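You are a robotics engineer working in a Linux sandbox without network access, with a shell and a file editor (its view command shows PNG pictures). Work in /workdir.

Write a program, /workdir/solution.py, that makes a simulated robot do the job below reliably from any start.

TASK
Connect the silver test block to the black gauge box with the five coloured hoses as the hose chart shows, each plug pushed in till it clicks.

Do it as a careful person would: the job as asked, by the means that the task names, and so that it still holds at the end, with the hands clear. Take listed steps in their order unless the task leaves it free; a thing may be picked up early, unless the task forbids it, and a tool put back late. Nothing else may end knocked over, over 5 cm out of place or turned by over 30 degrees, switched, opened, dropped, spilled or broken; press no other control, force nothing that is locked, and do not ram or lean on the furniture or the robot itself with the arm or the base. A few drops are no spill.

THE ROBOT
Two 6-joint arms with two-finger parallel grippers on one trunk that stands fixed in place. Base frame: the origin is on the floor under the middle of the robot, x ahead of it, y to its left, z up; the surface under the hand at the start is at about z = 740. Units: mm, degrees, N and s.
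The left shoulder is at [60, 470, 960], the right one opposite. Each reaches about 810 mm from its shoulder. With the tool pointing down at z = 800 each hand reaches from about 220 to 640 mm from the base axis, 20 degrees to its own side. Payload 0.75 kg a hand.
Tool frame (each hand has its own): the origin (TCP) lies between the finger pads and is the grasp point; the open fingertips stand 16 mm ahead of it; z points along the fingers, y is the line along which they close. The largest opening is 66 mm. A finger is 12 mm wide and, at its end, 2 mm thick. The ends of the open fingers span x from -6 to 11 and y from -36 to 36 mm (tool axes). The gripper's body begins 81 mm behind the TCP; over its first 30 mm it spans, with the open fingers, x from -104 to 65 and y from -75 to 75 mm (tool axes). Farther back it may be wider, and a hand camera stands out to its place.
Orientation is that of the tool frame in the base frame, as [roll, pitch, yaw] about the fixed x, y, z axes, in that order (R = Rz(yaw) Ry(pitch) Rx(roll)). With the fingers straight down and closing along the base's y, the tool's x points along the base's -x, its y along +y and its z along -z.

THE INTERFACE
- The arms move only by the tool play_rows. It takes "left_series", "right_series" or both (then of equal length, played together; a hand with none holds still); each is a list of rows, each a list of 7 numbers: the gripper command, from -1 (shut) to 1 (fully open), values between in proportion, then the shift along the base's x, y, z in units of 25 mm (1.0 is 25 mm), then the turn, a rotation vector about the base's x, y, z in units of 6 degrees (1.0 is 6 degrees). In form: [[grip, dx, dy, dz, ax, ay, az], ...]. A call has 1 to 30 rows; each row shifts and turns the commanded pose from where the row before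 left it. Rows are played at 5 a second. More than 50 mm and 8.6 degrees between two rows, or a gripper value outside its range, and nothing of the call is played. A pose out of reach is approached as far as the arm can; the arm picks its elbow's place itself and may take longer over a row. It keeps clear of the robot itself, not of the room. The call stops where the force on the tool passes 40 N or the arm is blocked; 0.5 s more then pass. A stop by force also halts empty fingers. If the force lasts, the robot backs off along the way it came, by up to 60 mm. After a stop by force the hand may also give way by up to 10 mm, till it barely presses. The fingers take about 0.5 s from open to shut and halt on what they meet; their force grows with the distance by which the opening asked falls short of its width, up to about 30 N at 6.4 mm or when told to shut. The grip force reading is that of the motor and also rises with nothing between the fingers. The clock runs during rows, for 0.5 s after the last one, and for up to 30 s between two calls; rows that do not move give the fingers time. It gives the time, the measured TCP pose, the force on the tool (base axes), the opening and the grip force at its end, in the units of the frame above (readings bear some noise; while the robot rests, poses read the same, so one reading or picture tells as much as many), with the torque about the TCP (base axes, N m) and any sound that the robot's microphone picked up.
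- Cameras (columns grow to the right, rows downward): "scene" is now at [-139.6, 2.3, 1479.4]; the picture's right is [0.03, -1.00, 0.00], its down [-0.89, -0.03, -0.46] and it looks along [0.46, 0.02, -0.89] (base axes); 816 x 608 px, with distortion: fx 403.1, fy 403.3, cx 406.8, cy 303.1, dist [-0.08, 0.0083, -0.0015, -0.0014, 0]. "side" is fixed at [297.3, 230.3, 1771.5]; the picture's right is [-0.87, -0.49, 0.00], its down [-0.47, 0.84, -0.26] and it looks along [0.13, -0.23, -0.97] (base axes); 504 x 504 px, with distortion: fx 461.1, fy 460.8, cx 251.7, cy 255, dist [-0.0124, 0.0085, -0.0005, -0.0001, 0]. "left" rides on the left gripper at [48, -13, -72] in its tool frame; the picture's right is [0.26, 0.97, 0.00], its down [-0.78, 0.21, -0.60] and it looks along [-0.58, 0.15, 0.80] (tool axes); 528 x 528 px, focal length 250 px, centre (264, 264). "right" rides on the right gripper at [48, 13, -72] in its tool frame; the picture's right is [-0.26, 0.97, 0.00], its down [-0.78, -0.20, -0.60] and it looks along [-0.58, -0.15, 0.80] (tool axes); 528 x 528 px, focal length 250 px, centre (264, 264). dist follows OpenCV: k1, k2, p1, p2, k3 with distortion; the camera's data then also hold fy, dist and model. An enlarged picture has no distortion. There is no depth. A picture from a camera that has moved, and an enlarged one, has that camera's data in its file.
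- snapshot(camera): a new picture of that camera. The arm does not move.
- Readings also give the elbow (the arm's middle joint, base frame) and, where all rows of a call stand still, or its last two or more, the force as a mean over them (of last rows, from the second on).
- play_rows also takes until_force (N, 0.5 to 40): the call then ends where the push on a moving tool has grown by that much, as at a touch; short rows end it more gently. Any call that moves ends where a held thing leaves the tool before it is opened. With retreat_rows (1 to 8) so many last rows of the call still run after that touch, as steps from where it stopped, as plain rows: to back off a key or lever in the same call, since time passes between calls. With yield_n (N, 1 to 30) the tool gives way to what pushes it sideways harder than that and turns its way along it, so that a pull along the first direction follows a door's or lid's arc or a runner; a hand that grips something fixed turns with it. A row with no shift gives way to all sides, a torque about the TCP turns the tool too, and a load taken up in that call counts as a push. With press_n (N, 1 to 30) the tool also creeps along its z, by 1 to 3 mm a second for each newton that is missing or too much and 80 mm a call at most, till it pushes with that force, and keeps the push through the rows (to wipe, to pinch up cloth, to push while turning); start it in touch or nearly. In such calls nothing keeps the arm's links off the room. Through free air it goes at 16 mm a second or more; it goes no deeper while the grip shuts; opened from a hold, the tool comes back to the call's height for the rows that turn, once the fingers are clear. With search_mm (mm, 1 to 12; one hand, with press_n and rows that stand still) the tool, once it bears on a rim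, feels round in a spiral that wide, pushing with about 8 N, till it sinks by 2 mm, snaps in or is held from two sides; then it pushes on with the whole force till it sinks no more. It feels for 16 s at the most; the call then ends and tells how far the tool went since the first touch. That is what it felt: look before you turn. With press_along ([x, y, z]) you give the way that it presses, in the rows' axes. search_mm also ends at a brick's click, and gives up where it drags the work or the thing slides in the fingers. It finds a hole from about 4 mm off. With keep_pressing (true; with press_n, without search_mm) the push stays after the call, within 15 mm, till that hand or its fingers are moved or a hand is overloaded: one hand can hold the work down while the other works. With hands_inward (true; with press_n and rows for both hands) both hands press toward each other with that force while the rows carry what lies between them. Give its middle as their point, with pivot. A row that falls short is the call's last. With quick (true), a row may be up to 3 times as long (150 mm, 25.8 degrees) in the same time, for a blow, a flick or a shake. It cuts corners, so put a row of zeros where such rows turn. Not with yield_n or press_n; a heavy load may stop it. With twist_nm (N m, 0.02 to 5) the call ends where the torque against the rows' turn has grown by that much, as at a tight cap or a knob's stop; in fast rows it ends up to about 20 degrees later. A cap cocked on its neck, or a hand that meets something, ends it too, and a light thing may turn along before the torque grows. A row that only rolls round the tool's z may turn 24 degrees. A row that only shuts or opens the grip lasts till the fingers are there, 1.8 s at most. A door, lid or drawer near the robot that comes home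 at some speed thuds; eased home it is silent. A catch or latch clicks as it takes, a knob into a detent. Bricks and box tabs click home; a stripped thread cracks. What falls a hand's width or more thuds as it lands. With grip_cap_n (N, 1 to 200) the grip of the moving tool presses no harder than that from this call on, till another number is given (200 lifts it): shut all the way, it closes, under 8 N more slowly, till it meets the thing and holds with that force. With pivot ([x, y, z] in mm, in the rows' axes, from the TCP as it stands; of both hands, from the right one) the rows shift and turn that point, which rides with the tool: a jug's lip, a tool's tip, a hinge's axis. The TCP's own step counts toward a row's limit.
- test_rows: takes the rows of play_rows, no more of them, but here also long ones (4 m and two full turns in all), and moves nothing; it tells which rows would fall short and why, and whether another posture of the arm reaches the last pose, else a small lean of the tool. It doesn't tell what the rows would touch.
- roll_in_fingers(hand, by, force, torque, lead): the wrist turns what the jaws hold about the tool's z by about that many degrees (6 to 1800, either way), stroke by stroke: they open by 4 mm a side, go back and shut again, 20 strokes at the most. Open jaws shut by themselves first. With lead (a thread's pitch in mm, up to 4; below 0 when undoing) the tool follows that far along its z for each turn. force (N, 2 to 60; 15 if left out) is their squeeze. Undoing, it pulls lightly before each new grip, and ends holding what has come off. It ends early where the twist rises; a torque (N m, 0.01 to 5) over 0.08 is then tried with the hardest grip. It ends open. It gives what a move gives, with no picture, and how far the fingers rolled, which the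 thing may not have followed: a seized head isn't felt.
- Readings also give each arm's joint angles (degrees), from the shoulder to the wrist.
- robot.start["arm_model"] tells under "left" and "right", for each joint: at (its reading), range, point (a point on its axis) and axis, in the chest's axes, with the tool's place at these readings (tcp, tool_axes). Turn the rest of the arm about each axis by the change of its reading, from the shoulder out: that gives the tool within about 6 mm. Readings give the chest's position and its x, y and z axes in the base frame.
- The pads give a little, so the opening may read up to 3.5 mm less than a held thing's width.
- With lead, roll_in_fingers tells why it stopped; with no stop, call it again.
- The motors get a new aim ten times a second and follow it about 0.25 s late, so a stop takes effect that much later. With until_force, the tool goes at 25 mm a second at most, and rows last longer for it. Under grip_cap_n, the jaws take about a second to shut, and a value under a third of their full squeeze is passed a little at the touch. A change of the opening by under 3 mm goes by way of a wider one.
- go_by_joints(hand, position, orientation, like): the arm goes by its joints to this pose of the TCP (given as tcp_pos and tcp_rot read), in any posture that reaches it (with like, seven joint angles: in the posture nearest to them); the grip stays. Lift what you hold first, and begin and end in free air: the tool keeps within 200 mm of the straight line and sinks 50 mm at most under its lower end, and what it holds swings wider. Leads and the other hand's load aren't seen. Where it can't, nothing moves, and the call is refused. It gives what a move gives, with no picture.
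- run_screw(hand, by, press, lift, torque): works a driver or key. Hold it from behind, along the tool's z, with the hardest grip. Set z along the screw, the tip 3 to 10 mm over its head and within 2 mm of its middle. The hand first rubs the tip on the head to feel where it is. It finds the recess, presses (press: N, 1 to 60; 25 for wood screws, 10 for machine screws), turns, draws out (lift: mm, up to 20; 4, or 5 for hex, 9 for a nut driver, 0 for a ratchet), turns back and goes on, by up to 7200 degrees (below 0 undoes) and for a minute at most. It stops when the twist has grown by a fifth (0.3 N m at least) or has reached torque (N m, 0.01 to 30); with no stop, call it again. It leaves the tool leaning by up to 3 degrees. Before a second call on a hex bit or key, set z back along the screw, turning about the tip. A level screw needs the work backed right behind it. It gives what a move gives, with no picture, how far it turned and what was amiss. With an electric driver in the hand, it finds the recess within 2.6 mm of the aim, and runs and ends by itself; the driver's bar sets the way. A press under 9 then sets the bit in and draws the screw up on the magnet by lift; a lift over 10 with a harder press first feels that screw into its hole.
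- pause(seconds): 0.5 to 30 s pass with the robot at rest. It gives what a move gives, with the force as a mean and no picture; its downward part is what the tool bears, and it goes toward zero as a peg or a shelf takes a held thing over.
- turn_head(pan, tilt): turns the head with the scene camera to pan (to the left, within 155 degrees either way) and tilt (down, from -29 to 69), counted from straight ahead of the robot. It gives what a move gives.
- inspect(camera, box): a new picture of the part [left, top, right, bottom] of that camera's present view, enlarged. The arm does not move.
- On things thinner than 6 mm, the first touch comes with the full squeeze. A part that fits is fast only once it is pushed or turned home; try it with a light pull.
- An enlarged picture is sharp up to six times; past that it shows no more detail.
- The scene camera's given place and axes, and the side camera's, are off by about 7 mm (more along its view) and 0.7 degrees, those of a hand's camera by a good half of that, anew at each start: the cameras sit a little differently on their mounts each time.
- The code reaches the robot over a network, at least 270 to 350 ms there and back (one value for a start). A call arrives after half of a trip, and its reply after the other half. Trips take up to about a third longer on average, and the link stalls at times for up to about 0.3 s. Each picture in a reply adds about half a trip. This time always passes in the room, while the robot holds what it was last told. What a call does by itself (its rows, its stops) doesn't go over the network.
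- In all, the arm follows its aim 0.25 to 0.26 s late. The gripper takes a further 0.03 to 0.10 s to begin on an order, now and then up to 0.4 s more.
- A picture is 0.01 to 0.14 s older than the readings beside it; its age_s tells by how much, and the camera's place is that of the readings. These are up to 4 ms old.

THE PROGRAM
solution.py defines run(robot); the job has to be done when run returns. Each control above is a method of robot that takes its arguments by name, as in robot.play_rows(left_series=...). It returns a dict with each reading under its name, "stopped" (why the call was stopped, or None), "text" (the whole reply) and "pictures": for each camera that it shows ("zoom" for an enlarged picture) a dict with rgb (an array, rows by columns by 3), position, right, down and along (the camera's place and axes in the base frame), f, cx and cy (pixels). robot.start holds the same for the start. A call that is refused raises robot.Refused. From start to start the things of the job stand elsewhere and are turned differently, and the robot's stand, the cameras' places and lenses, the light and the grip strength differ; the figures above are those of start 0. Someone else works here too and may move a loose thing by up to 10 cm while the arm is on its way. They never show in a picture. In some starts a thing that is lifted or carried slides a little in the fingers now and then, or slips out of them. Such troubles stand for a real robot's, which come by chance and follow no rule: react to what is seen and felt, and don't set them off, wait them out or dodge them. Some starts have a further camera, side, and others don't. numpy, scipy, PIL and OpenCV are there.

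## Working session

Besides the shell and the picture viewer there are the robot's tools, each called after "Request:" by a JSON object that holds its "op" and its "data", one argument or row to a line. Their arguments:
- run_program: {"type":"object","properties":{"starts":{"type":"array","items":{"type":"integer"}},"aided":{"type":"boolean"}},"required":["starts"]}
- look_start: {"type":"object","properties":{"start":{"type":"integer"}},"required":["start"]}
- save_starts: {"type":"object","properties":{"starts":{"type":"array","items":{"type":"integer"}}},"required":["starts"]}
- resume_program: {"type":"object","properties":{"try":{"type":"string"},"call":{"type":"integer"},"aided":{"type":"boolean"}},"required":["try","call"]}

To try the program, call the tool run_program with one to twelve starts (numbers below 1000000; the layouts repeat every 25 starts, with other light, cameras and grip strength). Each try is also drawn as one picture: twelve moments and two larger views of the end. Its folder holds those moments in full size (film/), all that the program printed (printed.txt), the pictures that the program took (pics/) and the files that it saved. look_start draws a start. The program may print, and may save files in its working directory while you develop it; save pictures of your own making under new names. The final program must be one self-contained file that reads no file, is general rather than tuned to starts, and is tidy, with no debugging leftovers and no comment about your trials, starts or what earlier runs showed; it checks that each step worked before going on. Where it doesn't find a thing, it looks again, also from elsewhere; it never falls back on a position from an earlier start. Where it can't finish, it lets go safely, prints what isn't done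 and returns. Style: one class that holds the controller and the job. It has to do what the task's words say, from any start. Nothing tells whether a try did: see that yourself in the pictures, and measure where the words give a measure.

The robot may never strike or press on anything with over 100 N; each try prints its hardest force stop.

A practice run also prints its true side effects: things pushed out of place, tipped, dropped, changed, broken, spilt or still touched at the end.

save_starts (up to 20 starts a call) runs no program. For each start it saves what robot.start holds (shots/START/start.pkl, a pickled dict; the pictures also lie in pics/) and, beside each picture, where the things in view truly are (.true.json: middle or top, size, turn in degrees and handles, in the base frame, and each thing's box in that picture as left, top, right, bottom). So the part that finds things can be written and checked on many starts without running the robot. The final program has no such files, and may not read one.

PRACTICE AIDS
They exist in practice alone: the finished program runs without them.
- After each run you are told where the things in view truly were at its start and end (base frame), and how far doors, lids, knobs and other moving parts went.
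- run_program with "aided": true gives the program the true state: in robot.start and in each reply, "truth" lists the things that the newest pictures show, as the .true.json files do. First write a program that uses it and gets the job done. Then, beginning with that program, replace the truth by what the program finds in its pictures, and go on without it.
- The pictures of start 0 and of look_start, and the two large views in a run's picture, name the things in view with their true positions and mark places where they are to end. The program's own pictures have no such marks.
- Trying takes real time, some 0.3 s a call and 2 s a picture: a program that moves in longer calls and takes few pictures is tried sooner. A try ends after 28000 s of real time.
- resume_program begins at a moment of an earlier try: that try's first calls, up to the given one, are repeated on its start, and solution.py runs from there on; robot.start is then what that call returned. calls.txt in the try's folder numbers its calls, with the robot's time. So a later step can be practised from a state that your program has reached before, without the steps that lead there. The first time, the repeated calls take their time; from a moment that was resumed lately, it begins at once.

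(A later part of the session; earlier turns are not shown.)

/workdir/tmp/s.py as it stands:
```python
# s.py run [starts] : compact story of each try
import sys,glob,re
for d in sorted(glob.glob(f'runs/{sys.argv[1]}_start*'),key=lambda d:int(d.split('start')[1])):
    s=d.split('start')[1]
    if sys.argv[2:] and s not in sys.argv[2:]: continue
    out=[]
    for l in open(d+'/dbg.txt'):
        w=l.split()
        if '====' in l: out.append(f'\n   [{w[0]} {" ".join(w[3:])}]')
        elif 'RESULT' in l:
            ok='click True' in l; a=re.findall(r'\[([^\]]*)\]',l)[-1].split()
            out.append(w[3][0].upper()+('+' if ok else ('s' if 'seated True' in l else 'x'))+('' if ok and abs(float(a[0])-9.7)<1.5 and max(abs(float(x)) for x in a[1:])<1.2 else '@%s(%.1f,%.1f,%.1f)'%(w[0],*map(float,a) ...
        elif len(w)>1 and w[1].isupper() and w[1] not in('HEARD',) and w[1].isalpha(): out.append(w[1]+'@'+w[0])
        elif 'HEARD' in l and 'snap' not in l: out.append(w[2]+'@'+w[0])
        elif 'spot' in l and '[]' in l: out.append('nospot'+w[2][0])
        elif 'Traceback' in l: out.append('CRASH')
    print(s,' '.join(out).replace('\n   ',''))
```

```bash
cd /workdir; sed -n 800,1140p src/d_job.py
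```

```text
    def haul_in(self, hand, stub):
        """Lifts a held hose's end that hangs over the edge onto the bench, and lays it down trailing."""
        (pos, axes), length = self.pose[hand], min(stub + 60, 220)
        middle = np.mean([box.pos - 100 * box.axes[:, 0] for box in self.boxes.values()], 0)
        top = pos + 0.75 * length * (unit((middle - pos) * [1, 1, 0]) + UP)
        note("HAUL", hand, stub)  #dbg
        self.move({hand: (top, axes)}, step=15)
        self.lay_down(hand, np.array([top[0], top[1] - 0.6 * length * SIDE[hand], LYING_Z]), 90 * SIDE[hand])

    def fetch(self, hand, colour, hose):
        """Draws a plug that cannot be gripped into the open by its hose; False if no part of it is free."""
        course = hose.course if hand == "left" else hose.course[::-1]
        unseen = 0 if hand in hose.plugs else max(0, HOSE_LENGTH + 25 * len(self.open_ends(colour)) - length_of(course))
        room = self.room_on_hose(self.bench.maps, colour)[cell_of(course)]
        stubs = np.r_[0, np.cumsum(distance(course[1:], course[:-1]))] + unseen
        usable = [i for i in range(5, len(course) - 5, 4) if stubs[i] > 45 and room[i] > 8 and course[i][0] > 205]
        wanted = 45 + 35 * (self.fumbles[colour, hand] % 4)
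        usable.sort(key=lambda i: abs(stubs[i] - wanted) - 8 * room[i] + 5 * max(0, 245 - course[i][0]))
        for i in usable[:16]:
            place, direction = np.r_[course[i], HOSE_Z], np.r_[unit(course[i - 5] - course[i + 5]), 0]
            if self.grasp_pose(hand, place, place + self.offset[hand], direction, HOSE_PITCH):
                note("FETCH", hand, colour, course[i], stubs[i], room[i])  #dbg
                if self.take_hose(hand, colour, place, direction):
                    if hand in hose.hanging:
                        self.haul_in(hand, stubs[i])
                    else:
                        self.lay_down(hand, *self.clear_spot(hand, colour, min(stubs[i], 300), course[-1], hose.loops))
                    self.misses[colour, hand] = 0
                else:
                    note("FUMBLED")  #dbg
                    self.let_go([hand])
                    self.fumbles[colour, hand] += 1
                return True
        return False

    def take_dial(self, hand, dial, edge, tipping):
        """Grips a dial from before and behind, to tip it round an edge; False if the fingers missed it."""
        arm, yaw = self.arms[hand], yaw_of(self.boxes["right"].axes[:, 0])
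        leans = sorted(lattice(range(5, 46, 5), range(15, 41, 5)), key=np.linalg.norm)
        for twist, pitch in leans:
            axes = tool_axes(yaw - SIDE[hand] * (90 - twist), pitch)
            if all(wrist_span(arm, edge + rot @ (dial - edge), rot @ axes) < LONGEST_SPAN - 12
                   for rot in (np.eye(3), tipping)):
                break
        note("dial grip", twist, pitch)  #dbg
        corner = axes @ [7.0, 0, FINGER_TIP]
        self.opening[hand] = FULL_OPENING
        self.move({hand: (dial - corner - 80 * axes[:, 2] + 50 * UP, axes)})
        for back, height in ((30, 20), (8, 10)):
            self.move({hand: (dial - corner - back * axes[:, 2] + height * UP, axes)}, step=12)
            view = self.look_down(hand, dial, 45)[0]
            pos, now = self.pose[hand]
            found = find_dial(view, (dial - pos) @ now, now.T)
            if found is None:
                return False
            note("   moved", pos + now @ found - dial)  #dbg
            dial = pos + now @ found
        self.opening[hand] = 60
        self.move(*({hand: (dial - corner + height * UP, axes)} for height in (5, -15)), step=6)
        note("down", self.pose[hand][0] + corner - dial, self.reply[hand + "_ft_force"])  #dbg
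        self.relax([hand])
        self.grip([hand], 0)
        return 44 < self.reply[f"{hand}_finger_gap"] < 50

    def draw_out(self, colour, hose):
        """Draws the hose out by its left plug while the right hand tips the gauge box off it."""
        box, free = self.boxes["right"], False
        if not self.pick(colour, {"left": hose.plugs["left"]}, height=15):
            return
        dial, lever, axis, angle, pull = DIAL, DIAL[0], -box.axes[:, 1], 28, ([-20, 200, 60], [-60, 380, 150])
        if hose.pinned.get("left", 0) < 8:
            # The hose runs under the front edge, so the box goes backward, by a dial clear of the chart.
            dial, lever, axis = DIAL - [0, SOCKET_PITCH["right"], 0], DIAL[0] - BOX_SIZE["right"][0], -axis
            angle, pull = 15, ([-160, -45, 50], [-180, 190, 70])
        dial = box.pos + self.offset["right"] + box.axes @ dial
        to_edge = -box.axes @ [lever, 0, SOCKET_Z + DIAL[2] - BENCH]
        if self.take_dial("right", dial, dial + to_edge, turn(axis * np.radians(angle))):
            (pos, upright), radius = self.pose["right"], 10 * UP - to_edge
            arc = SimpleNamespace(pivot=pos - radius, radius=radius, axis=axis, upright=upright, force=3.0)
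            if self.swing("right", arc, angle):
                pos, axes = self.pose["left"]
                free = self.move(*({"left": (pos + shift, axes)} for shift in pull), step=15)
            if self.reply["right_finger_gap"] > 40:
                self.swing("right", arc, 0)
        self.relax(["right"])
        self.grip(["right"], 60)
        self.park(["right"])
        across = free and self.pose["left"][0][1] > 450
        if across:
            self.move({"left": (np.array([340, 600, BENCH + 300]), tool_axes(45, PITCH))},
                      {"left": (np.array([300, 250, BENCH + 230]), tool_axes(0, PITCH))})
        if free:
            self.lay_down("left", *self.clear_spot("left", colour, across=across))
        else:
            self.let_go(["left"])

    # ------------------------------------------------------------ plugging in

    def facing(self, hand, socket, true_axes, gap, aside=0.0):
        """The pose, as read, that holds the pin gap before the socket and aside of the line of sight."""
        plug, inward = self.held[hand], self.boxes[hand].axes[:, 0]
        true_axes = turn_onto(true_axes @ plug.axes[:, 0], inward) @ true_axes
        tip = plug.pos + PIN_TIP * plug.axes[:, 0] + [0, aside, 0]
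        return socket - gap * inward - true_axes @ tip, true_axes @ self.skew[hand].T

    def sight_line(self, hand):
        """How far aside of the pin a socket has to be for the camera to see it between the fingers."""
        eye = self.camera[hand].pos[1]
        return np.sign(eye) * np.clip(21 - 2.1 * abs(eye), -18, 0)

    def carry(self, colour, hose):
        """Takes the held plugs before their sockets; False if the hose caught on something."""
        ready = {}
        for hand in self.held:
            socket = self.socket(hand, colour) + self.offset[hand]
            axes = tool_axes(yaw_of(self.boxes[hand].axes[:, 0]), *self.posture(hand, colour))
            pos, axes = self.facing(hand, socket, axes, 60, self.sight_line(hand))
            ready[hand] = np.r_[pos[:2], CARRY_Z], axes
        now, then = [(hand, *self.pose[hand]) for hand in ready], [(hand, *ready[hand]) for hand in ready]
        if len(ready) == 2 and not hose.load:
            # High and near the robot, other loops slide off it; laid down going forward, it pushes none away.
            stages = [{hand: (np.r_[max(pos[0] - 30, 260), pos[1], BENCH + 140], axes) for hand, pos, axes in now},
                      {hand: (np.r_[np.clip(pos[0], 260, 300), pos[1], BENCH + 280], axes) for hand, pos, axes in now},
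                      {hand: (np.r_[max(pos[0] - 150, 270), pos[1], BENCH + 230], axes) for hand, pos, axes in then}]
            if any(self.within(loop, plug.pos + plug.entry * heading(plug.yaw)[:, 0])
                   for loop in hose.loops for plug in hose.plugs.values()):
                note("RINGED")  #dbg
                del stages[1]       # a loop that a hand has reached through cannot slide off, so the hose stays slack
        else:
            stages = [{hand: (np.r_[(pos * 3 + ready[hand][0])[:2] / 4, BENCH + 130], axes) for hand, pos, axes in now},
                      {hand: (pos + [-40, 0, 55], axes) for hand, pos, axes in then}]
        if self.move(*stages, ready, step=25):
            return True
        lost = [hand for hand in ready if self.reply[f"{hand}_finger_gap"] < 3]
        self.let_go(lost)
        return bool(lost) and (not self.held or self.carry(colour, hose))

    def find_socket(self, hand, colour, guess, spread, reach):
        """Measures plug and socket in one picture, and from the socket the tool's true axes."""
        pos, axes = self.pose[hand]
        box, plug = self.boxes[hand], self.held[hand]
        near = (guess - pos) @ axes @ self.skew[hand]
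        view = self.look(hand, np.vstack([plug.pos + lattice([-16, 22], [-9, 9], [-9, 9]),
                                          near + (11 + reach / 2) * lattice([0], [-1, 1], [-1, 1])]))
        if not self.check_hold(hand, colour, view):
            return None
        plug = self.held[hand]
        self.hide_fingers(view, hand)
        for length, radius in ((13.0, 8.7), (PIN_TIP, 3.2)):
            rims = [heading(0, range(0, 360, 30)) @ [x, 0, radius] for x in (0, length)]
            hide(view, np.vstack(rims) @ plug.axes.T + plug.pos)
        pos, axes = self.pose[hand]
        true_axes = axes @ self.skew[hand]
        found = fit(view, socket_outline, likeness(view.tones, "brass"), (guess - pos) @ true_axes,
                    true_axes.T @ box.axes, [spread] * 3 + [min(spread / 2, 4)] * 3, reach)
        note("socket", hand, "q", found.quality, "shown", found.shown, "sd", found.sd[:3], np.degrees(found.sd[3:]), "rel", plug.axes.T @ (found.pos - plug.pos)); shot(view, found)  #dbg
        if found.quality < 0.3 or found.shown < 0.25:
            return None
        true_axes = box.axes @ found.axes.T
        self.skew[hand] = axes.T @ true_axes
        note("   at", pos + true_axes @ found.pos, pos + true_axes @ found.pos - guess, "skew", np.degrees(turn_between(np.eye(3), self.skew[hand])))  #dbg
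        return pos + true_axes @ found.pos

    def true_axes(self, hand):
        return self.pose[hand][1] @ self.skew[hand]

    def mouth(self, hand, socket):
        """Where the tool is when the pin is at the mouth of the socket."""
        plug = self.held[hand]
        return socket - self.true_axes(hand) @ (plug.pos + PIN_TIP * plug.axes[:, 0])

    def line_up(self, hand, colour, farther):
        """Brings the pin just before its socket, taken to be farther off than it looks; returns its place."""
        guess, inward = self.socket(hand, colour) + self.offset[hand], self.boxes[hand].axes[:, 0]
        socket = None
        for aside in (0, 10, -10):
            self.move(*({hand: self.facing(hand, guess, self.true_axes(hand), gap, self.sight_line(hand) + aside)}
                        for gap in (52, 38)), step=10)
            socket = self.find_socket(hand, colour, guess, 10, 16)
            if socket is not None or not self.held[hand].firm:
                break
        if socket is None:
            return None
        self.offset[hand] = self.offset[hand] + socket - guess
        self.move({hand: self.facing(hand, socket, self.true_axes(hand), 22, 0.6 * self.sight_line(hand))}, step=4)
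        socket = self.find_socket(hand, colour, socket, 3, 4)
        if socket is None:
            return None
        self.move({hand: self.facing(hand, socket, self.true_axes(hand), 14)}, step=4)
        self.glide(hand, self.mouth(hand, socket) - 10 * inward)
        closer = self.find_socket(hand, colour, socket, 1.2, 0)
        if not self.held[hand].firm:
            return None
        socket = socket if closer is None else closer
        sight = socket - self.pose[hand][0] - self.true_axes(hand) @ self.camera[hand].pos
        socket = socket + farther * sight / (sight @ inward)
        for gap in (7, 4.5, 2.5, 1):
            self.glide(hand, self.mouth(hand, socket) - gap * inward)
        note("lined", self.boxes[hand].axes.T @ self.true_axes(hand) @ self.held[hand].axes[:, 0] * 57.3, "q", np.degrees(self.joints[hand]))  #dbg
        return socket

    def astray(self, hand, socket):
        """Depth of the pin, and how far it is to the left of and above the socket's axis."""
        return (self.pose[hand][0] - self.mouth(hand, socket)) @ self.boxes[hand].axes

    def slide_in(self, hand, socket):
        """Slides the pin in as far as the catch with a few newtons; returns the depth at which it first stuck."""
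        inward, clicks = self.boxes[hand].axes[:, 0], self.clicks
        force, short, stuck = 0.0, 0.0, SEAT
        for _ in range(14):
            depth = self.astray(hand, socket)[0]
            change = self.joint_step(hand, (2 - 0.9 * short) * inward)
            force += 0.8 * short
            aim = self.aim[hand] + change if short else self.step_aim(hand, change)[0]
            if not self.pull_joints({hand: aim + self.load(hand, 0.8 * short * inward)}):
                break
            short = np.clip(2 + depth - self.astray(hand, socket)[0], 0.01, 2)
            stuck = min(stuck, depth) if short > 1.5 else stuck
            note("  slide F %.1f" % force, self.astray(hand, socket), "lead", np.degrees(self.aim[hand] - self.joints[hand]), self.reply[hand + "_ft_force"], self.reply.get("heard") or "")  #dbg
            if self.clicks > clicks or force > 6 or self.astray(hand, socket)[0] > SEAT + 2 - 1.75 * short:
                break
        return stuck

    def press_home(self, hand, socket):
        """Raises the push step by step till the catch clicks."""
        inward, clicks, start = self.boxes[hand].axes[:, 0], self.clicks, self.astray(hand, socket)[0]
        for _ in range(8):
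            change = self.joint_step(hand, 0.4 * inward) + self.load(hand, 2 * inward)
            moving = self.pull_joints({hand: self.aim[hand] + change})
            note("  press", self.astray(hand, socket), "lead", np.degrees(self.aim[hand] - self.joints[hand]), self.reply[hand + "_ft_force"], self.reply.get("heard") or "")  #dbg
            if self.clicks > clicks or not moving or self.astray(hand, socket)[0] > start + 6:
                break

    def plug_in(self, hand, colour):
        """Latches the held plug in its socket and lets go of it; False if that did not work."""
        farther = 0.0
        for _ in range(3):
            clicks = self.clicks
            socket = self.line_up(hand, colour, farther)
            if socket is not None:
                stuck = self.slide_in(hand, socket)
                seated = self.astray(hand, socket)[0] > SEAT - 3
                if not seated:
                    farther += np.clip(stuck, -4, 2)
                elif self.clicks == clicks:
                    self.press_home(hand, socket)
                self.relax([hand])
                note("RESULT", colour, hand, "lean", self.posture(hand, colour), "stuck", stuck, "seated", seated, "click", self.clicks > clicks, self.astray(hand, socket))  #dbg
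                if self.clicks > clicks:
                    self.latched.add((colour, hand))
                    self.let_go([hand], back=8)
                    return True
            else: note("NOSOCKET", hand)  #dbg
            self.move({hand: (self.pose[hand][0] - 25 * self.boxes[hand].axes[:, 0], self.pose[hand][1])}, step=6)
            if not self.held[hand].firm:
                break
        return False

    # ------------------------------------------------------------ the whole job

    def graspable(self, hand, plug, latched):
        return any(self.grasps(hand, plug.pos, heading(plug.yaw)[:, 0], PITCH, latched))

    def next_hose(self, hoses):
        """The first hose of the order in which the hoses get least in each other's way."""
        outwards = -np.array([self.boxes[hand].axes[:2, 0] for hand in HANDS])
        costs = {}
        for first, hose in hoses.items():
            sockets = np.array([self.socket(hand, first)[:2] for hand in HANDS])
            loop = np.vstack([sockets + 15 * outwards, hose_loop(sockets + 38 * outwards, outwards)])
            doubt = 10 + 0.07 * cdist(loop, sockets).min(1)
            for later, other in hoses.items():
                gaps = [np.maximum(distance(loop, plug.pos) - 16, 0) for plug in other.plugs.values()]
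                blocked = sum(self.graspable(hand, plug, self.latched) and not self.graspable(
                    hand, plug, self.latched | {(first, end) for end in HANDS}) for hand, plug in other.plugs.items())
                costs[first, later] = (
                    sum(10 * np.exp(-0.5 * (gap / doubt) ** 2).max() for gap in gaps) + 20 * blocked
                    + sum(5 * (later in plug.near) for plug in hose.plugs.values()) + 9 * (later in hose.load)
                    + 12 * other.slipping + 3 * self.setbacks[first]
                    + (cdist(loop, other.course).min() < 10) * (0.3 + 0.6 * len(set(other.under) - set(hoses)))
                    + 0.003 * (other.course[:, 0].mean() - hose.course[:, 0].mean()))
        order = min(permutations(hoses), key=lambda order: sum(
            costs[first, later] for i, first in enumerate(order) for later in order[i + 1:]))
        note("order", order, [round(costs[a, b], 1) for i, a in enumerate(order) for b in order[i + 1:]])  #dbg
        return order[0]

    def serve(self, colour, hose):
        """Connects a hose, or first frees it or brings an end of it to where its plug can be gripped."""
        note("==== connect", colour)  #dbg
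        if hose.pinned:
            self.draw_out(colour, hose)
            return
        for hand in self.open_ends(colour):
            plug = hose.plugs.get(hand)
            free = plug and self.misses[colour, hand] < (2 if plug.near else 3) and self.grip_pitch(hand, colour, plug)
            if not free and self.fetch(hand, colour, hose):
                return
        if hose.plugs and self.pick(colour, hose.plugs, singly=hose.slipping) and self.carry(colour, hose):
            for hand in list(self.held):
                self.plug_in(hand, colour)
        for hand in list(self.held):
            self.lay_down(hand, *self.clear_spot(hand, colour))

    def connect_all(self):
        """Surveys the bench and serves one hose, over and over, till a survey shows all plugs in their sockets."""
        self.calibrate()
        untwistings = 0
        for rounds_left in range(ROUNDS, -1, -1):
            self.park()
            if not self.survey():
                print("The test block or the gauge box is not to be found.")
                return
            if rounds_left == ROUNDS:
                self.sight_sockets()
            hoses = self.find_hoses() if rounds_left else {}
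            hoses = {colour: hose for colour, hose in hoses.items() if not hose.pinned or self.setbacks[colour] < 4}
            if not hoses:
                return
            pinned = [colour for colour in hoses if hoses[colour].pinned]
            if not pinned and untwistings < UNTWISTINGS and self.untwist(hoses):
                untwistings += 1
                continue
            colour = pinned[0] if pinned else self.next_hose(hoses)
            before = len(self.latched)
            self.serve(colour, hoses[colour])
            self.setbacks[colour] += 0.5 * (len(self.latched) == before)

    def run(self):
        try:
            self.connect_all()
        except self.robot.Refused as refusal:
            print(f"The robot refused a move: {refusal}")
            self.let_go([hand for hand in HANDS if self.opening[hand] == 0])
            self.park()
        missing = [f"{colour} hose at the {BOX_NAME[hand]}" for colour in COLOURS for hand in self.open_ends(colour)]
        print("Not connected: " + ", ".join(missing) if missing else "All five hoses are connected.")


def run(robot):
    HoseJob(robot).run()
```

```bash
cd /workdir; cat tmp/w.sh; tmp/w.sh 049_start128 440 500 'xxxx' 190 | head -70
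```

```text
#!/bin/bash
# w.sh run_start t0 t1 [exclude-regex]
awk -v a=$2 -v b=$3 '$1=="->"{if(p)printf " %s", $2; next} {p=($1>=a && $1<=b)} p{printf "\n%s",$0}' runs/$1/dbg.txt | grep -v "${4:- move \| glide \|  at }" | sed 's/np.float32//g; s/array//g; s/  */ /g' | cut -c1-${5:-170}

440.1 move left [300 470 980] err [ 0.3 -2.1 5.9] [ 0.07 -0.78 0.3 ]
440.1 move right [ 300 -470 980] err [ 2.8 4. 15. ] [ 0.35 -1.63 -0.49]
440.1 box left [464.5 220.25] 5.40 1.15 1.74
440.1 box right [477.5 -88.75] -8.40 1.12 1.28
440.1 hose blue 562 ['green', 'red', 'yellow', 'white'] [('left', ([396., 364.]), 90.0, (1.38), []), ('right', ([ 392., -186.]), -95.0, (1.09), ['yellow'])]
440.1 order ('blue',) []
440.1 ==== connect blue
440.1 grasp left [ 0. 0.37 -0.93] 28.00
440.1 grasp right [-0.04 -0.41 -0.91] 22.00
440.1 grasp left [ 0. 0.37 -0.93] 28.00
440.1 grasp right [-0.04 -0.41 -0.91] 22.00
450.0 move left [380.29 347.52 823.5 ] err [-1.59 0.68 -4.8 ] [ 1.1 0.73 -0.29]
450.0 move right [ 379.84 -162.53 823.5 ] err [ -1.44 -3.87 -11.4 ] [-1.31 1.11 0.14]
450.0 spot left [(([4.71, 6.48]), 85.0, (1.39), (1.0))]
450.0 lying left [385.3 365.73 749.96] [ 0.3 -3.27 0.36] yaw 90.48 rel [10.72 -7.68 69.76] 21.97 q 0.73 o083
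450.0 spot right [(([ 4.47, -4.53]), -85.0, (1.26), (0.67))]
450.0 lying right [ 383.08 -178.47 750.53] [ 0.08 3.53 -0.19] yaw -90.53 rel [17.69 7.7 59.06] 24.26 q 0.66 o084
450.0 grasp right [ 0.12 -0.42 -0.9 ] 28.00
450.0 grasp right [ 0.12 -0.42 -0.9 ] 28.00
450.0 grasp right [ 0.12 -0.42 -0.9 ] 22.00
450.0 grasp right [ 0.22 -0.43 -0.88] 28.00
450.0 CROWDED right 48 [ 73. 334. 524. 279. 0.] ['yellow'] [ 73. 334. 524. 279. 0.] 5
450.0 grasp left [-0. 0.39 -0.92] 28.00
450.0 grasp right [ 0.22 -0.43 -0.88] 28.00
457.5 move left [385.4 353.67 780.69] err [-0.3 0.63 -2.69] [0.14 0.18 0.1 ]
457.5 move right [ 375.43 -213.32 782.91] err [-0.13 0.82 4.29] [ 0.46 -0.07 0.38]
457.5 lying left [383.63 364.75 749.3 ] [-1.67 -0.98 -0.66] yaw 90.24 rel [ 2.02 1.28 30.56] 22.46 q 0.71 o085
457.5 lying right [ 381.57 -175.62 751.22] [-1.51 2.85 0.7 ] yaw -89.80 rel [50.52 -2.42 17.62] 24.65 q 0.62 o086
460.9 glide right [ 0.57 0.88 -10.25] err [-0.25 1.53 -2.16] [ 0 1 -1 -1 -1 1]
462.5 glide right [ 2.45 -4.64 -4.88] err [-0.5 -2.45 -1.82] [-1 1 1 -1 -1 1]
463.9 glide right [ 2.42 -0.28 -4.33] err [-0.28 0.8 2.03] [-1 1 -1 -1 -1 1]
465.7 grasp left [-0. 0.39 -0.92] 28.00
465.7 grasp right [ 0.13 -0.41 -0.9 ] 28.00
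469.1 move left [383.64 361.41 759.83] err [0.16 0.69 1.37] [-0.31 -0. 0.46]
469.1 move right [ 380.11 -172.06 764.92] err [ 2.19 -15.04 -2.62] [-1.77 0.01 -3.09]
469.1 lying left [382.8 364.6 748.95] [-0.83 -0.15 -0.35] yaw 90.23 rel [ 2.62 1. 12.2 ] 21.79 q 0.72 o087
469.1 lying right [ 381.19 -176.25 750.29] [-0.38 -0.64 -0.93] yaw -90.02 rel [16.09 -3.07 5.92] 25.60 q 0.66 o088
469.1 grasp right [ 0.13 -0.41 -0.9 ] 28.00
473.4 STOPPED stopped in row 6 (right hand): the force on the tool passed its limit at 40 N (the readings are from after the stop); the commanded pose is now the measured one
473.4 lying right [ 381.42 -176.46 750.07] [ 0.23 -0.2 -0.22] yaw -90.02 rel [13.32 -5.05 6.37] 26.35 q 0.67 o089
473.4 grasp right [ 0.13 -0.41 -0.9 ] 28.00
477.0 STOPPED stopped in row 8 (right hand): the force on the tool passed its limit at 40 N (the readings are from after the stop); the commanded pose is now the measured one
477.0 lying right [ 381.29 -176.23 750.09] [-0.14 0.22 0.02] yaw -90.02 rel [13.29 -4.41 6.15] 27.08 q 0.66 o090
481.6 move left [383.42 341.85 811.11] err [ 4.08 -3.05 6.69] [-0.49 -0.75 -0.2 ]
481.6 move right [ 378.44 -159.16 810.04] err [-2.14 3.36 -4.14] [0.16 0.43 1.07]
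481.6 MISSED ['right']
485.6 move left [300 470 980] err [ 1.8 -2.5 2.1] [-0.99 0.28 0.7 ]
485.6 move right [ 300 -470 980] err [ 2.8 3.4 10.8] [ 1.49 0.63 -0.61]
485.6 box left [464.5 220. ] 5.40 1.16 1.74
485.6 box right [477. -88.5] -8.55 1.12 1.27
485.6 hose blue 583 ['green', 'red', 'yellow', 'white'] [('left', ([396., 364.]), 90.0, (1.37), []), ('right', ([ 393., -188.]), -80.0, (1.07), ['yellow'])]
485.6 order ('blue',) []
485.6 ==== connect blue
485.6 grasp left [ 0. 0.37 -0.93] 28.00
485.6 grasp right [ 0.2 -0.38 -0.9 ] 28.00
485.6 grasp left [ 0. 0.37 -0.93] 28.00
485.6 grasp right [ 0.2 -0.38 -0.9 ] 28.00
496.2 move left [380.29 347.52 823.5 ] err [-0.89 1.38 -4.8 ] [ 1.01 1.01 -0.28]
496.2 move right [ 376.93 -164.7 823.5 ] err [-1.53 -4.2 -9.4 ] [-1.54 0.64 0.38]
496.2 spot left [(([4.71, 6.48]), 85.0, (1.4), (1.0))]
496.2 lying left [385.18 366.05 749.67] [ 0.18 -2.95 0.07] yaw 90.43 rel [11.5 -7.18 69.76] 21.64 q 0.74 o091
496.2 spot right [(([ 5.47, -0.53]), -90.0, (1.01), (0.5))]
496.2 lying right [ 383.32 -177.27 751.16] [-1.68 2.73 0.44] yaw -90.32 rel [19.44 8.46 59.75] 24.48 q 0.63 o092
496.2 grasp right [ 0.12 -0.42 -0.9 ] 28.00
496.2 grasp right [ 0.22 -0.42 -0.88] 28.00
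496.2 grasp right [ 0.22 -0.42 -0.88] 22.00
496.2 grasp right [ 0.22 -0.42 -0.88] 28.00
496.2 CROWDED right 36 [301. 432. 330. 6. 0.] ['yellow'] [301. 432. 330. 6. 0.] 5
496.2 grasp left [-0. 0.4 -0.92] 28.00
```

```bash
cd /workdir; python3 tmp/s.py 049 128 53 3 | sed 's/([^)]*)//g' | cut -c1-900
```

```text
3 [20.2 yellow] FETCH@20.2 LAY@55.2 [67.8 red] L+ R+ [175.4 white] L+@245.2 R+ [285.5 yellow] MISSED@305.2 [308.7 yellow] R+@381.0 L+@413.4 [420.9 green] MISSED@470.4 [474.2 green] R+@547.5 L+@580.9 [589.0 blue] CROWDED@600.5 MISSED@635.0 [638.9 blue] L+ Rx@738.5 R+@770.1
53 [20.7 yellow] L+ R+@125.9 [133.5 red] L+@206.3 R+@240.1 [248.5 white] L+ R+@350.3 [358.3 green] R+@436.4 L+@470.5 [478.7 blue] CROWDED@490.6 STOPPED@513.5 STEEP@513.5 STOPPED@518.7 STOPPED@522.2 MISSED@527.1 [531.3 blue] CROWDED@542.9 pop@566.0 MISSED@589.9 GONE@593.6 [593.6 yellow] R+@652.8 [660.4 blue] CROWDED@671.7 MISSED@705.9 [709.9 blue] FETCH@709.9 LAY@738.6 [751.9 blue] CROWDED@763.0 R+@838.0 L+@872.7
128 [19.7 yellow] L+ R+ [124.5 red] R+ L+ [229.6 white] L+ R+ [331.0 green] R+@399.1 L+@432.2 [440.1 blue] CROWDED@450.0 STOPPED@473.4 STOPPED@477.0 MISSED@481.6 [485.6 blue] CROWDED@496.2 pop@515.6 L+@569.9 R+@599.9 GONE@608.3 [608.3 yellow] R+@663.5
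```

```bash
cd /workdir; python3 tmp/o.py 3 500 049_start128:84,86,88,89,92,94 2>&1 | tail -2; cat tmp/o.py | head -30; cat tmp/svz.py | head -30
```

```text
# o.py cols size run:num ... -> tmp/a.png
import sys,cv2,numpy as np,glob
cols,size=int(sys.argv[1]),int(sys.argv[2]); ims=[]
for a in sys.argv[3:]:
    r,ns=a.split(':')
    for n in ns.split(','):
        im=cv2.imread(f'runs/{r}/o{int(n):03d}.jpg'); s=size/max(im.shape[:2]); im=cv2.resize(im,None,fx=s,fy=s,interpolation=cv2.INTER_AREA)
        c=np.zeros((size,size,3),'uint8'); c[:im.shape[0],:im.shape[1]]=im[:size,:size]; cv2.putText(c,f'{r} {n}',(3,14),0,0.5,(255,0,255)); ims.append(c)
while len(ims)%cols: ims.append(np.zeros_like(ims[0]))
cv2.imwrite('tmp/a.png',np.vstack([np.hstack(ims[i:i+cols]) for i in range(0,len(ims),cols)]))
# svz.py cols scale x0,x1,y0,y1 run:t,t : enlarged part of the survey top views
import sys
A=sys.argv[1:]; sys.argv=sys.argv[:1]
src=open('tmp/sv.py').read().split("if __name__")[0]; exec(src)
cols=int(A[0]); sc=float(A[1]); x0,x1,y0,y1=map(int,A[2].split(','))
ims=[]
for a in A[3:]:
    run,ts=a.split(':'); S=surveys(run)
    for t in ts.split(','):
        tt,P=min(S,key=lambda s:abs(s[0]-float(t))); V=[make_view(load(p),0) for p in P]
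        n,m=int((x1-x0)*sc),int((y1-y0)*sc)
        cells=lattice(x1-np.arange(n)/sc,y1-np.arange(m)/sc,[HOSE_Z]).reshape(n,m,3)
        im=np.zeros((n,m,3),np.float32)
        for v in V:
            px=project(v,cells); seen=sample(v.clear,px)>0.99; im[seen]=sample(v.rgb,px)[seen]
        im=np.ascontiguousarray(np.clip(255*(im[:,:,::-1]/255)**0.8,0,255).astype('uint8')); cv2.putText(im,f'{run} {tt}',(3,14),0,0.5,(255,0,255)); ims.append(im)
grid(ims,cols)
```

View /workdir/tmp/a.png

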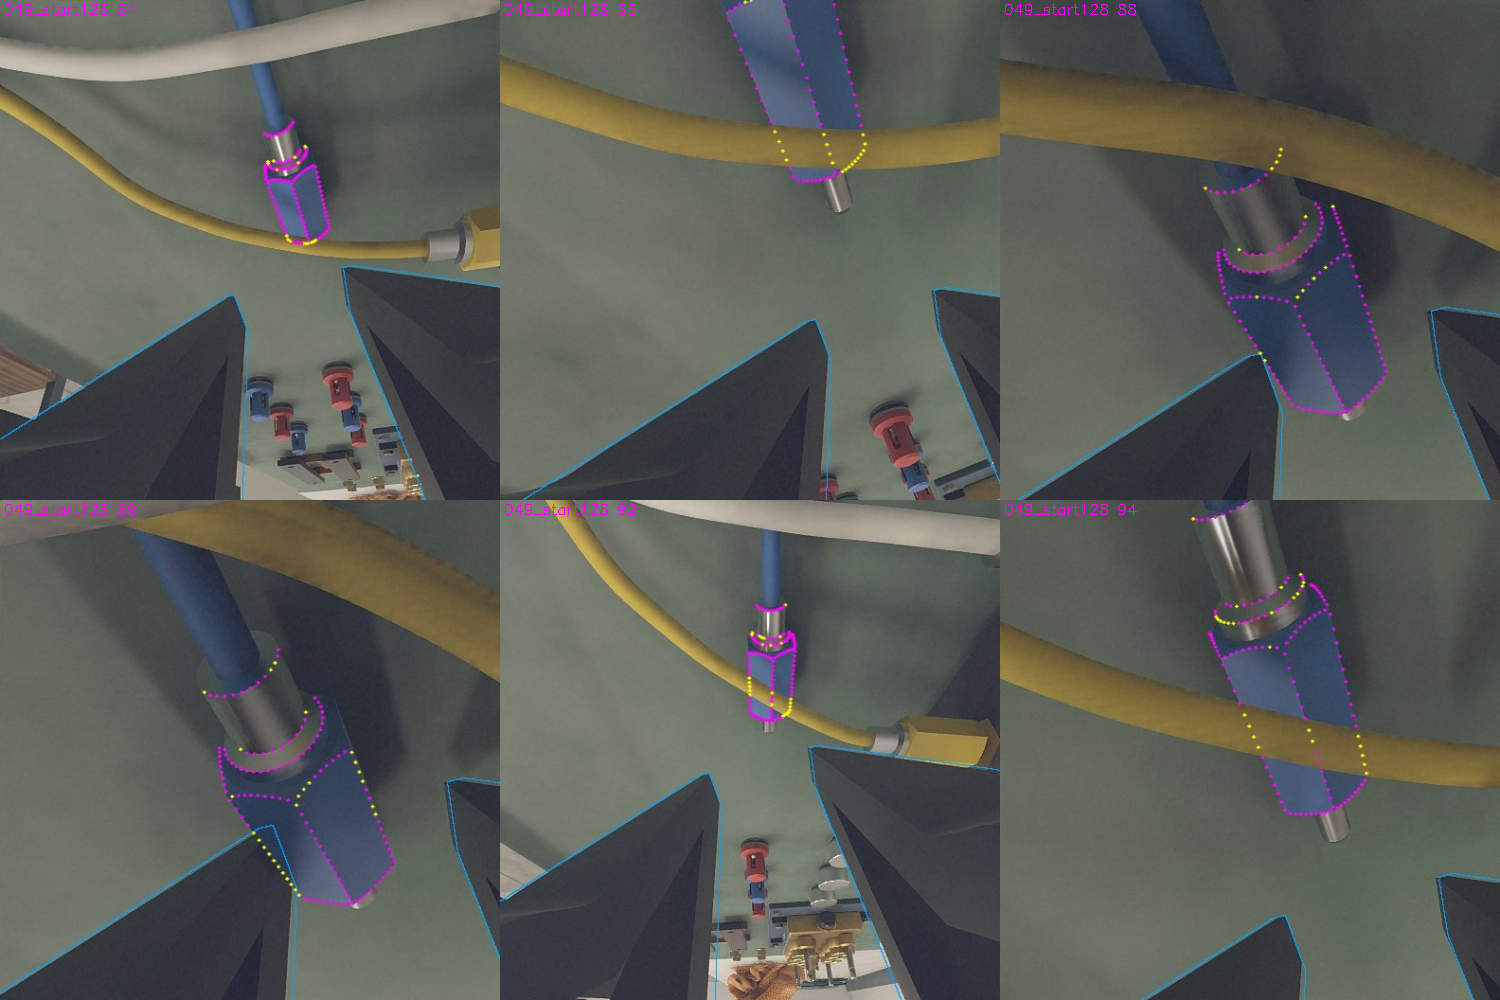

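```bash
cd /workdir; cat > tmp/tied.py <<'E'
import sys,re,glob,numpy as np
CH={"blue": (0, 0), "green": (1, 2), "red": (2, 1), "yellow": (3, 4), "white": (4, 3)}
for run in sys.argv[1:]:
  for d in sorted(glob.glob(f'runs/{run}_start*')):
    L=[l.replace('np.float32','').replace('array','') for l in open(d+'/dbg.txt')]
    box={};lat=set();hoses={};cur=None;ev=[]
    for l in L:
        m=re.match(r'\s*([\d.]+) box (\w+) \[\s*([-\d.]+)\s+([-\d.]+)\s*\] ([-\d.]+)',l)
        if m: box[m[2]]=(np.array([float(m[3]),float(m[4])]),np.radians(float(m[5])))
        m=re.match(r'\s*([\d.]+) hose (\w+)',l)
        if m: hoses[m[2]]=re.findall(r"\('(\w+)', \(\[\s*([-\d.]+),\s*([-\d.]+)\s*\]\), [-\d.]+, \(?[\d.]+\)?, \[([^\]]*)\]",l)
        m=re.match(r'\s*([\d.]+) RESULT (\w+) (\w+).*click True',l)
        if m: lat.add((m[2],m[3]))
        m=re.match(r'\s*([\d.]+) ==== connect (\w+)',l)
        if m:
            cur=None
            for h,x,y,near in hoses.get(m[2],[]):
                p=np.array([float(x),float(y)])
                for o in re.findall(r'\w+',near):
                    for e in ('left','right'):
                        if (o,e) in lat and e==h:
                            b,yaw=box[e]; s=b+np.array([-np.sin(yaw),np.cos(yaw)])*(50 if e=='left' else 55)*(2-CH[o][e=='right'])
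                            cur=[d[5:],m[1],m[2],h,o,round(np.linalg.norm(s-p)),[]]; ev.append(cur)
        if cur:
            for w in ('CROWDED','MISSED','STOPPED','pop','FETCH','BADHOLD'):
                if w in l: cur[6].append(w)
    for e in ev: print(e[5],*e[:5],' '.join(e[6]))
E
python3 tmp/tied.py 038 039 040 041 042 046 048 049 | sort -n | cut -c1-120
```

```text
68 049_start128 485.6 blue right yellow CROWDED pop
70 049_start128 440.1 blue right yellow CROWDED STOPPED STOPPED MISSED
71 049_start53 531.3 blue right yellow CROWDED pop MISSED
73 046_start119 686.0 yellow left blue CROWDED BADHOLD MISSED
74 049_start53 478.7 blue right yellow CROWDED STOPPED STOPPED STOPPED MISSED
76 041_start53 595.1 blue right yellow 
77 048_start128 446.0 blue right yellow CROWDED pop STOPPED
86 049_start3 589.0 blue right yellow CROWDED MISSED
94 046_start119 767.9 yellow left red CROWDED BADHOLD STOPPED
97 041_start60 375.9 blue right yellow CROWDED
97 049_start110 507.6 blue right yellow CROWDED
98 046_start110 388.6 blue right yellow CROWDED
101 040_start10 362.4 blue right yellow CROWDED MISSED
111 040_start10 604.9 blue right white CROWDED MISSED
113 040_start10 643.7 blue right white CROWDED BADHOLD
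117 040_start10 643.7 blue right yellow 
121 040_start10 604.9 blue right yellow 
416 046_start118 638.4 green right blue CROWDED
```

```bash
cd /workdir; for d in runs/*_start{19,44,69,94,119,144}; do [ -f $d/dbg.txt ] && echo "$d: $(grep -c 'dial grip' $d/dbg.txt) $(grep 'dial grip\|STOPPED' $d/dbg.txt | sed 's/stopped in row//; s/ (the read.*//; s/dial grip/DG/; s/the force on the tool passed its limit at//; s/(right hand)://; s/  */ /g' | cut -c1-50 | tr '\n' '|' | cut -c1-330)"; done
```

```text
runs/029_start19: 0  81.3 STOPPED 3 the held thing left the tool; the |
runs/030_start19: 0  51.9 STOPPED 3 the held thing left the tool; the | 52.9 STOPPED 1 the held thing left the tool; the |
runs/031_start19: 0 
runs/032_start19: 0 
runs/033_start19: 0 
runs/034_start19: 0 
runs/035_start19: 0 
runs/036_start19: 1  43.5 DG 15.00 35.00|
runs/037_start19: 1  44.4 DG 20.00 30.00| 80.8 STOPPED 3 the held thing left the tool; the |
runs/038_start19: 1  44.2 DG 20.00 30.00|348.7 STOPPED 3 40 N|
runs/039_start19: 1  48.1 DG 20.00 30.00| 83.4 STOPPED 3 the held thing left the tool; the |
runs/049_start19: 2  52.3 DG 20.00 30.00| 77.9 STOPPED 3 the held thing left the tool; the |131.9 DG 15.00 35.00|
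runs/035_start44: 0  91.2 STOPPED 17 (left hand): the held thing left |
runs/036_start44: 1  43.0 DG 15.00 35.00| 69.0 STOPPED 14 (left hand): the held thing left |
runs/037_start44: 1  43.9 DG 20.00 30.00| 79.9 STOPPED 3 the held thing left the tool; the |
runs/049_start44: 2  93.8 DG 20.00 30.00|119.4 STOPPED 3 the held thing left the tool; the |173.1 DG 15.00 35.00|
runs/035_start69: 0  95.3 STOPPED 6 40 N|107.1 STOPPED 11 the held thing left the tool; the|
runs/036_start69: 1  42.5 DG 20.00 35.00| 62.8 STOPPED 3 the held thing left the tool; the |
runs/037_start69: 1  43.4 DG 15.00 35.00|
runs/041_start94: 1  54.4 DG 20.00 30.00|
runs/046_start119: 1  92.4 DG 20.00 30.00|139.5 STOPPED 3 the held thing left the tool; the |856.8 STOPPED 5 (left hand): the held thing left t|
runs/049_start119: 1  90.3 DG 20.00 30.00|129.5 STOPPED 1 the held thing left the tool; the |
runs/048_start144: 3 100.6 DG 20.00 30.00|131.0 STOPPED 3 40 N|191.8 DG 15.00 35.00|223.1 STOPPED 3 40 N|281.1 DG 20.00 35.00|308.0 STOPPED 2 40 N|949.5 STOPPED 8 40 N|
runs/049_start144: 5  93.0 DG 20.00 30.00|124.2 STOPPED 1 the held thing left the tool; the |178.1 DG 10.00 30.00|299.9 DG 10.00 30.00|380.4 DG 10.00 30.00|460.6 DG 10.00 30.00|
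```

```bash
cd /workdir; python3 tmp/svz.py 2 1.6 230,680,-400,150 049_start144:20,170; tmp/w.sh 049_start144 85 140 ' move \| glide ' 150 | grep 'swing\|STOP\|down\|dial' | cut -c1-130
```

```text
 93.0 dial grip 20.00 30.00
106.8 dial [27.29 -4.01 59.99] 0.60
109.2 dial [13.9 3.64 34.69] 0.60
112.4 down [ 1.43 0.35 -5.58] [-5.1, -3.2, 12.3]
115.6 swing right 0.00 3.00 -3.00 [-0. 0. 0.] [-4.4, -3.0, 6.9] 47.00
117.2 swing right 1.10 4.89 -0.66 [ 0.3 0.28 -0.82] [-27.9, -12.4, 10.7] 46.70
118.7 swing right 4.46 5.72 3.96 [ 0.65 0.33 -2.11] [-24.0, -7.6, -5.2] 46.70
120.2 swing right 8.17 6.38 -0.96 [ 0.78 0.37 -3.25] [-26.2, -10.0, 5.5] 46.70
121.7 swing right 12.23 6.88 0.54 [ 0.67 0.11 -4.01] [-28.1, -9.4, 1.9] 46.70
123.1 swing right 14.48 7.12 -0.12 [ 0.5 0.27 -4.01] [-27.1, -7.0, 4.7] 47.00
124.2 STOPPED stopped in row 1 (right hand): the held thing left the tool; the commanded pose is now the measured one
```

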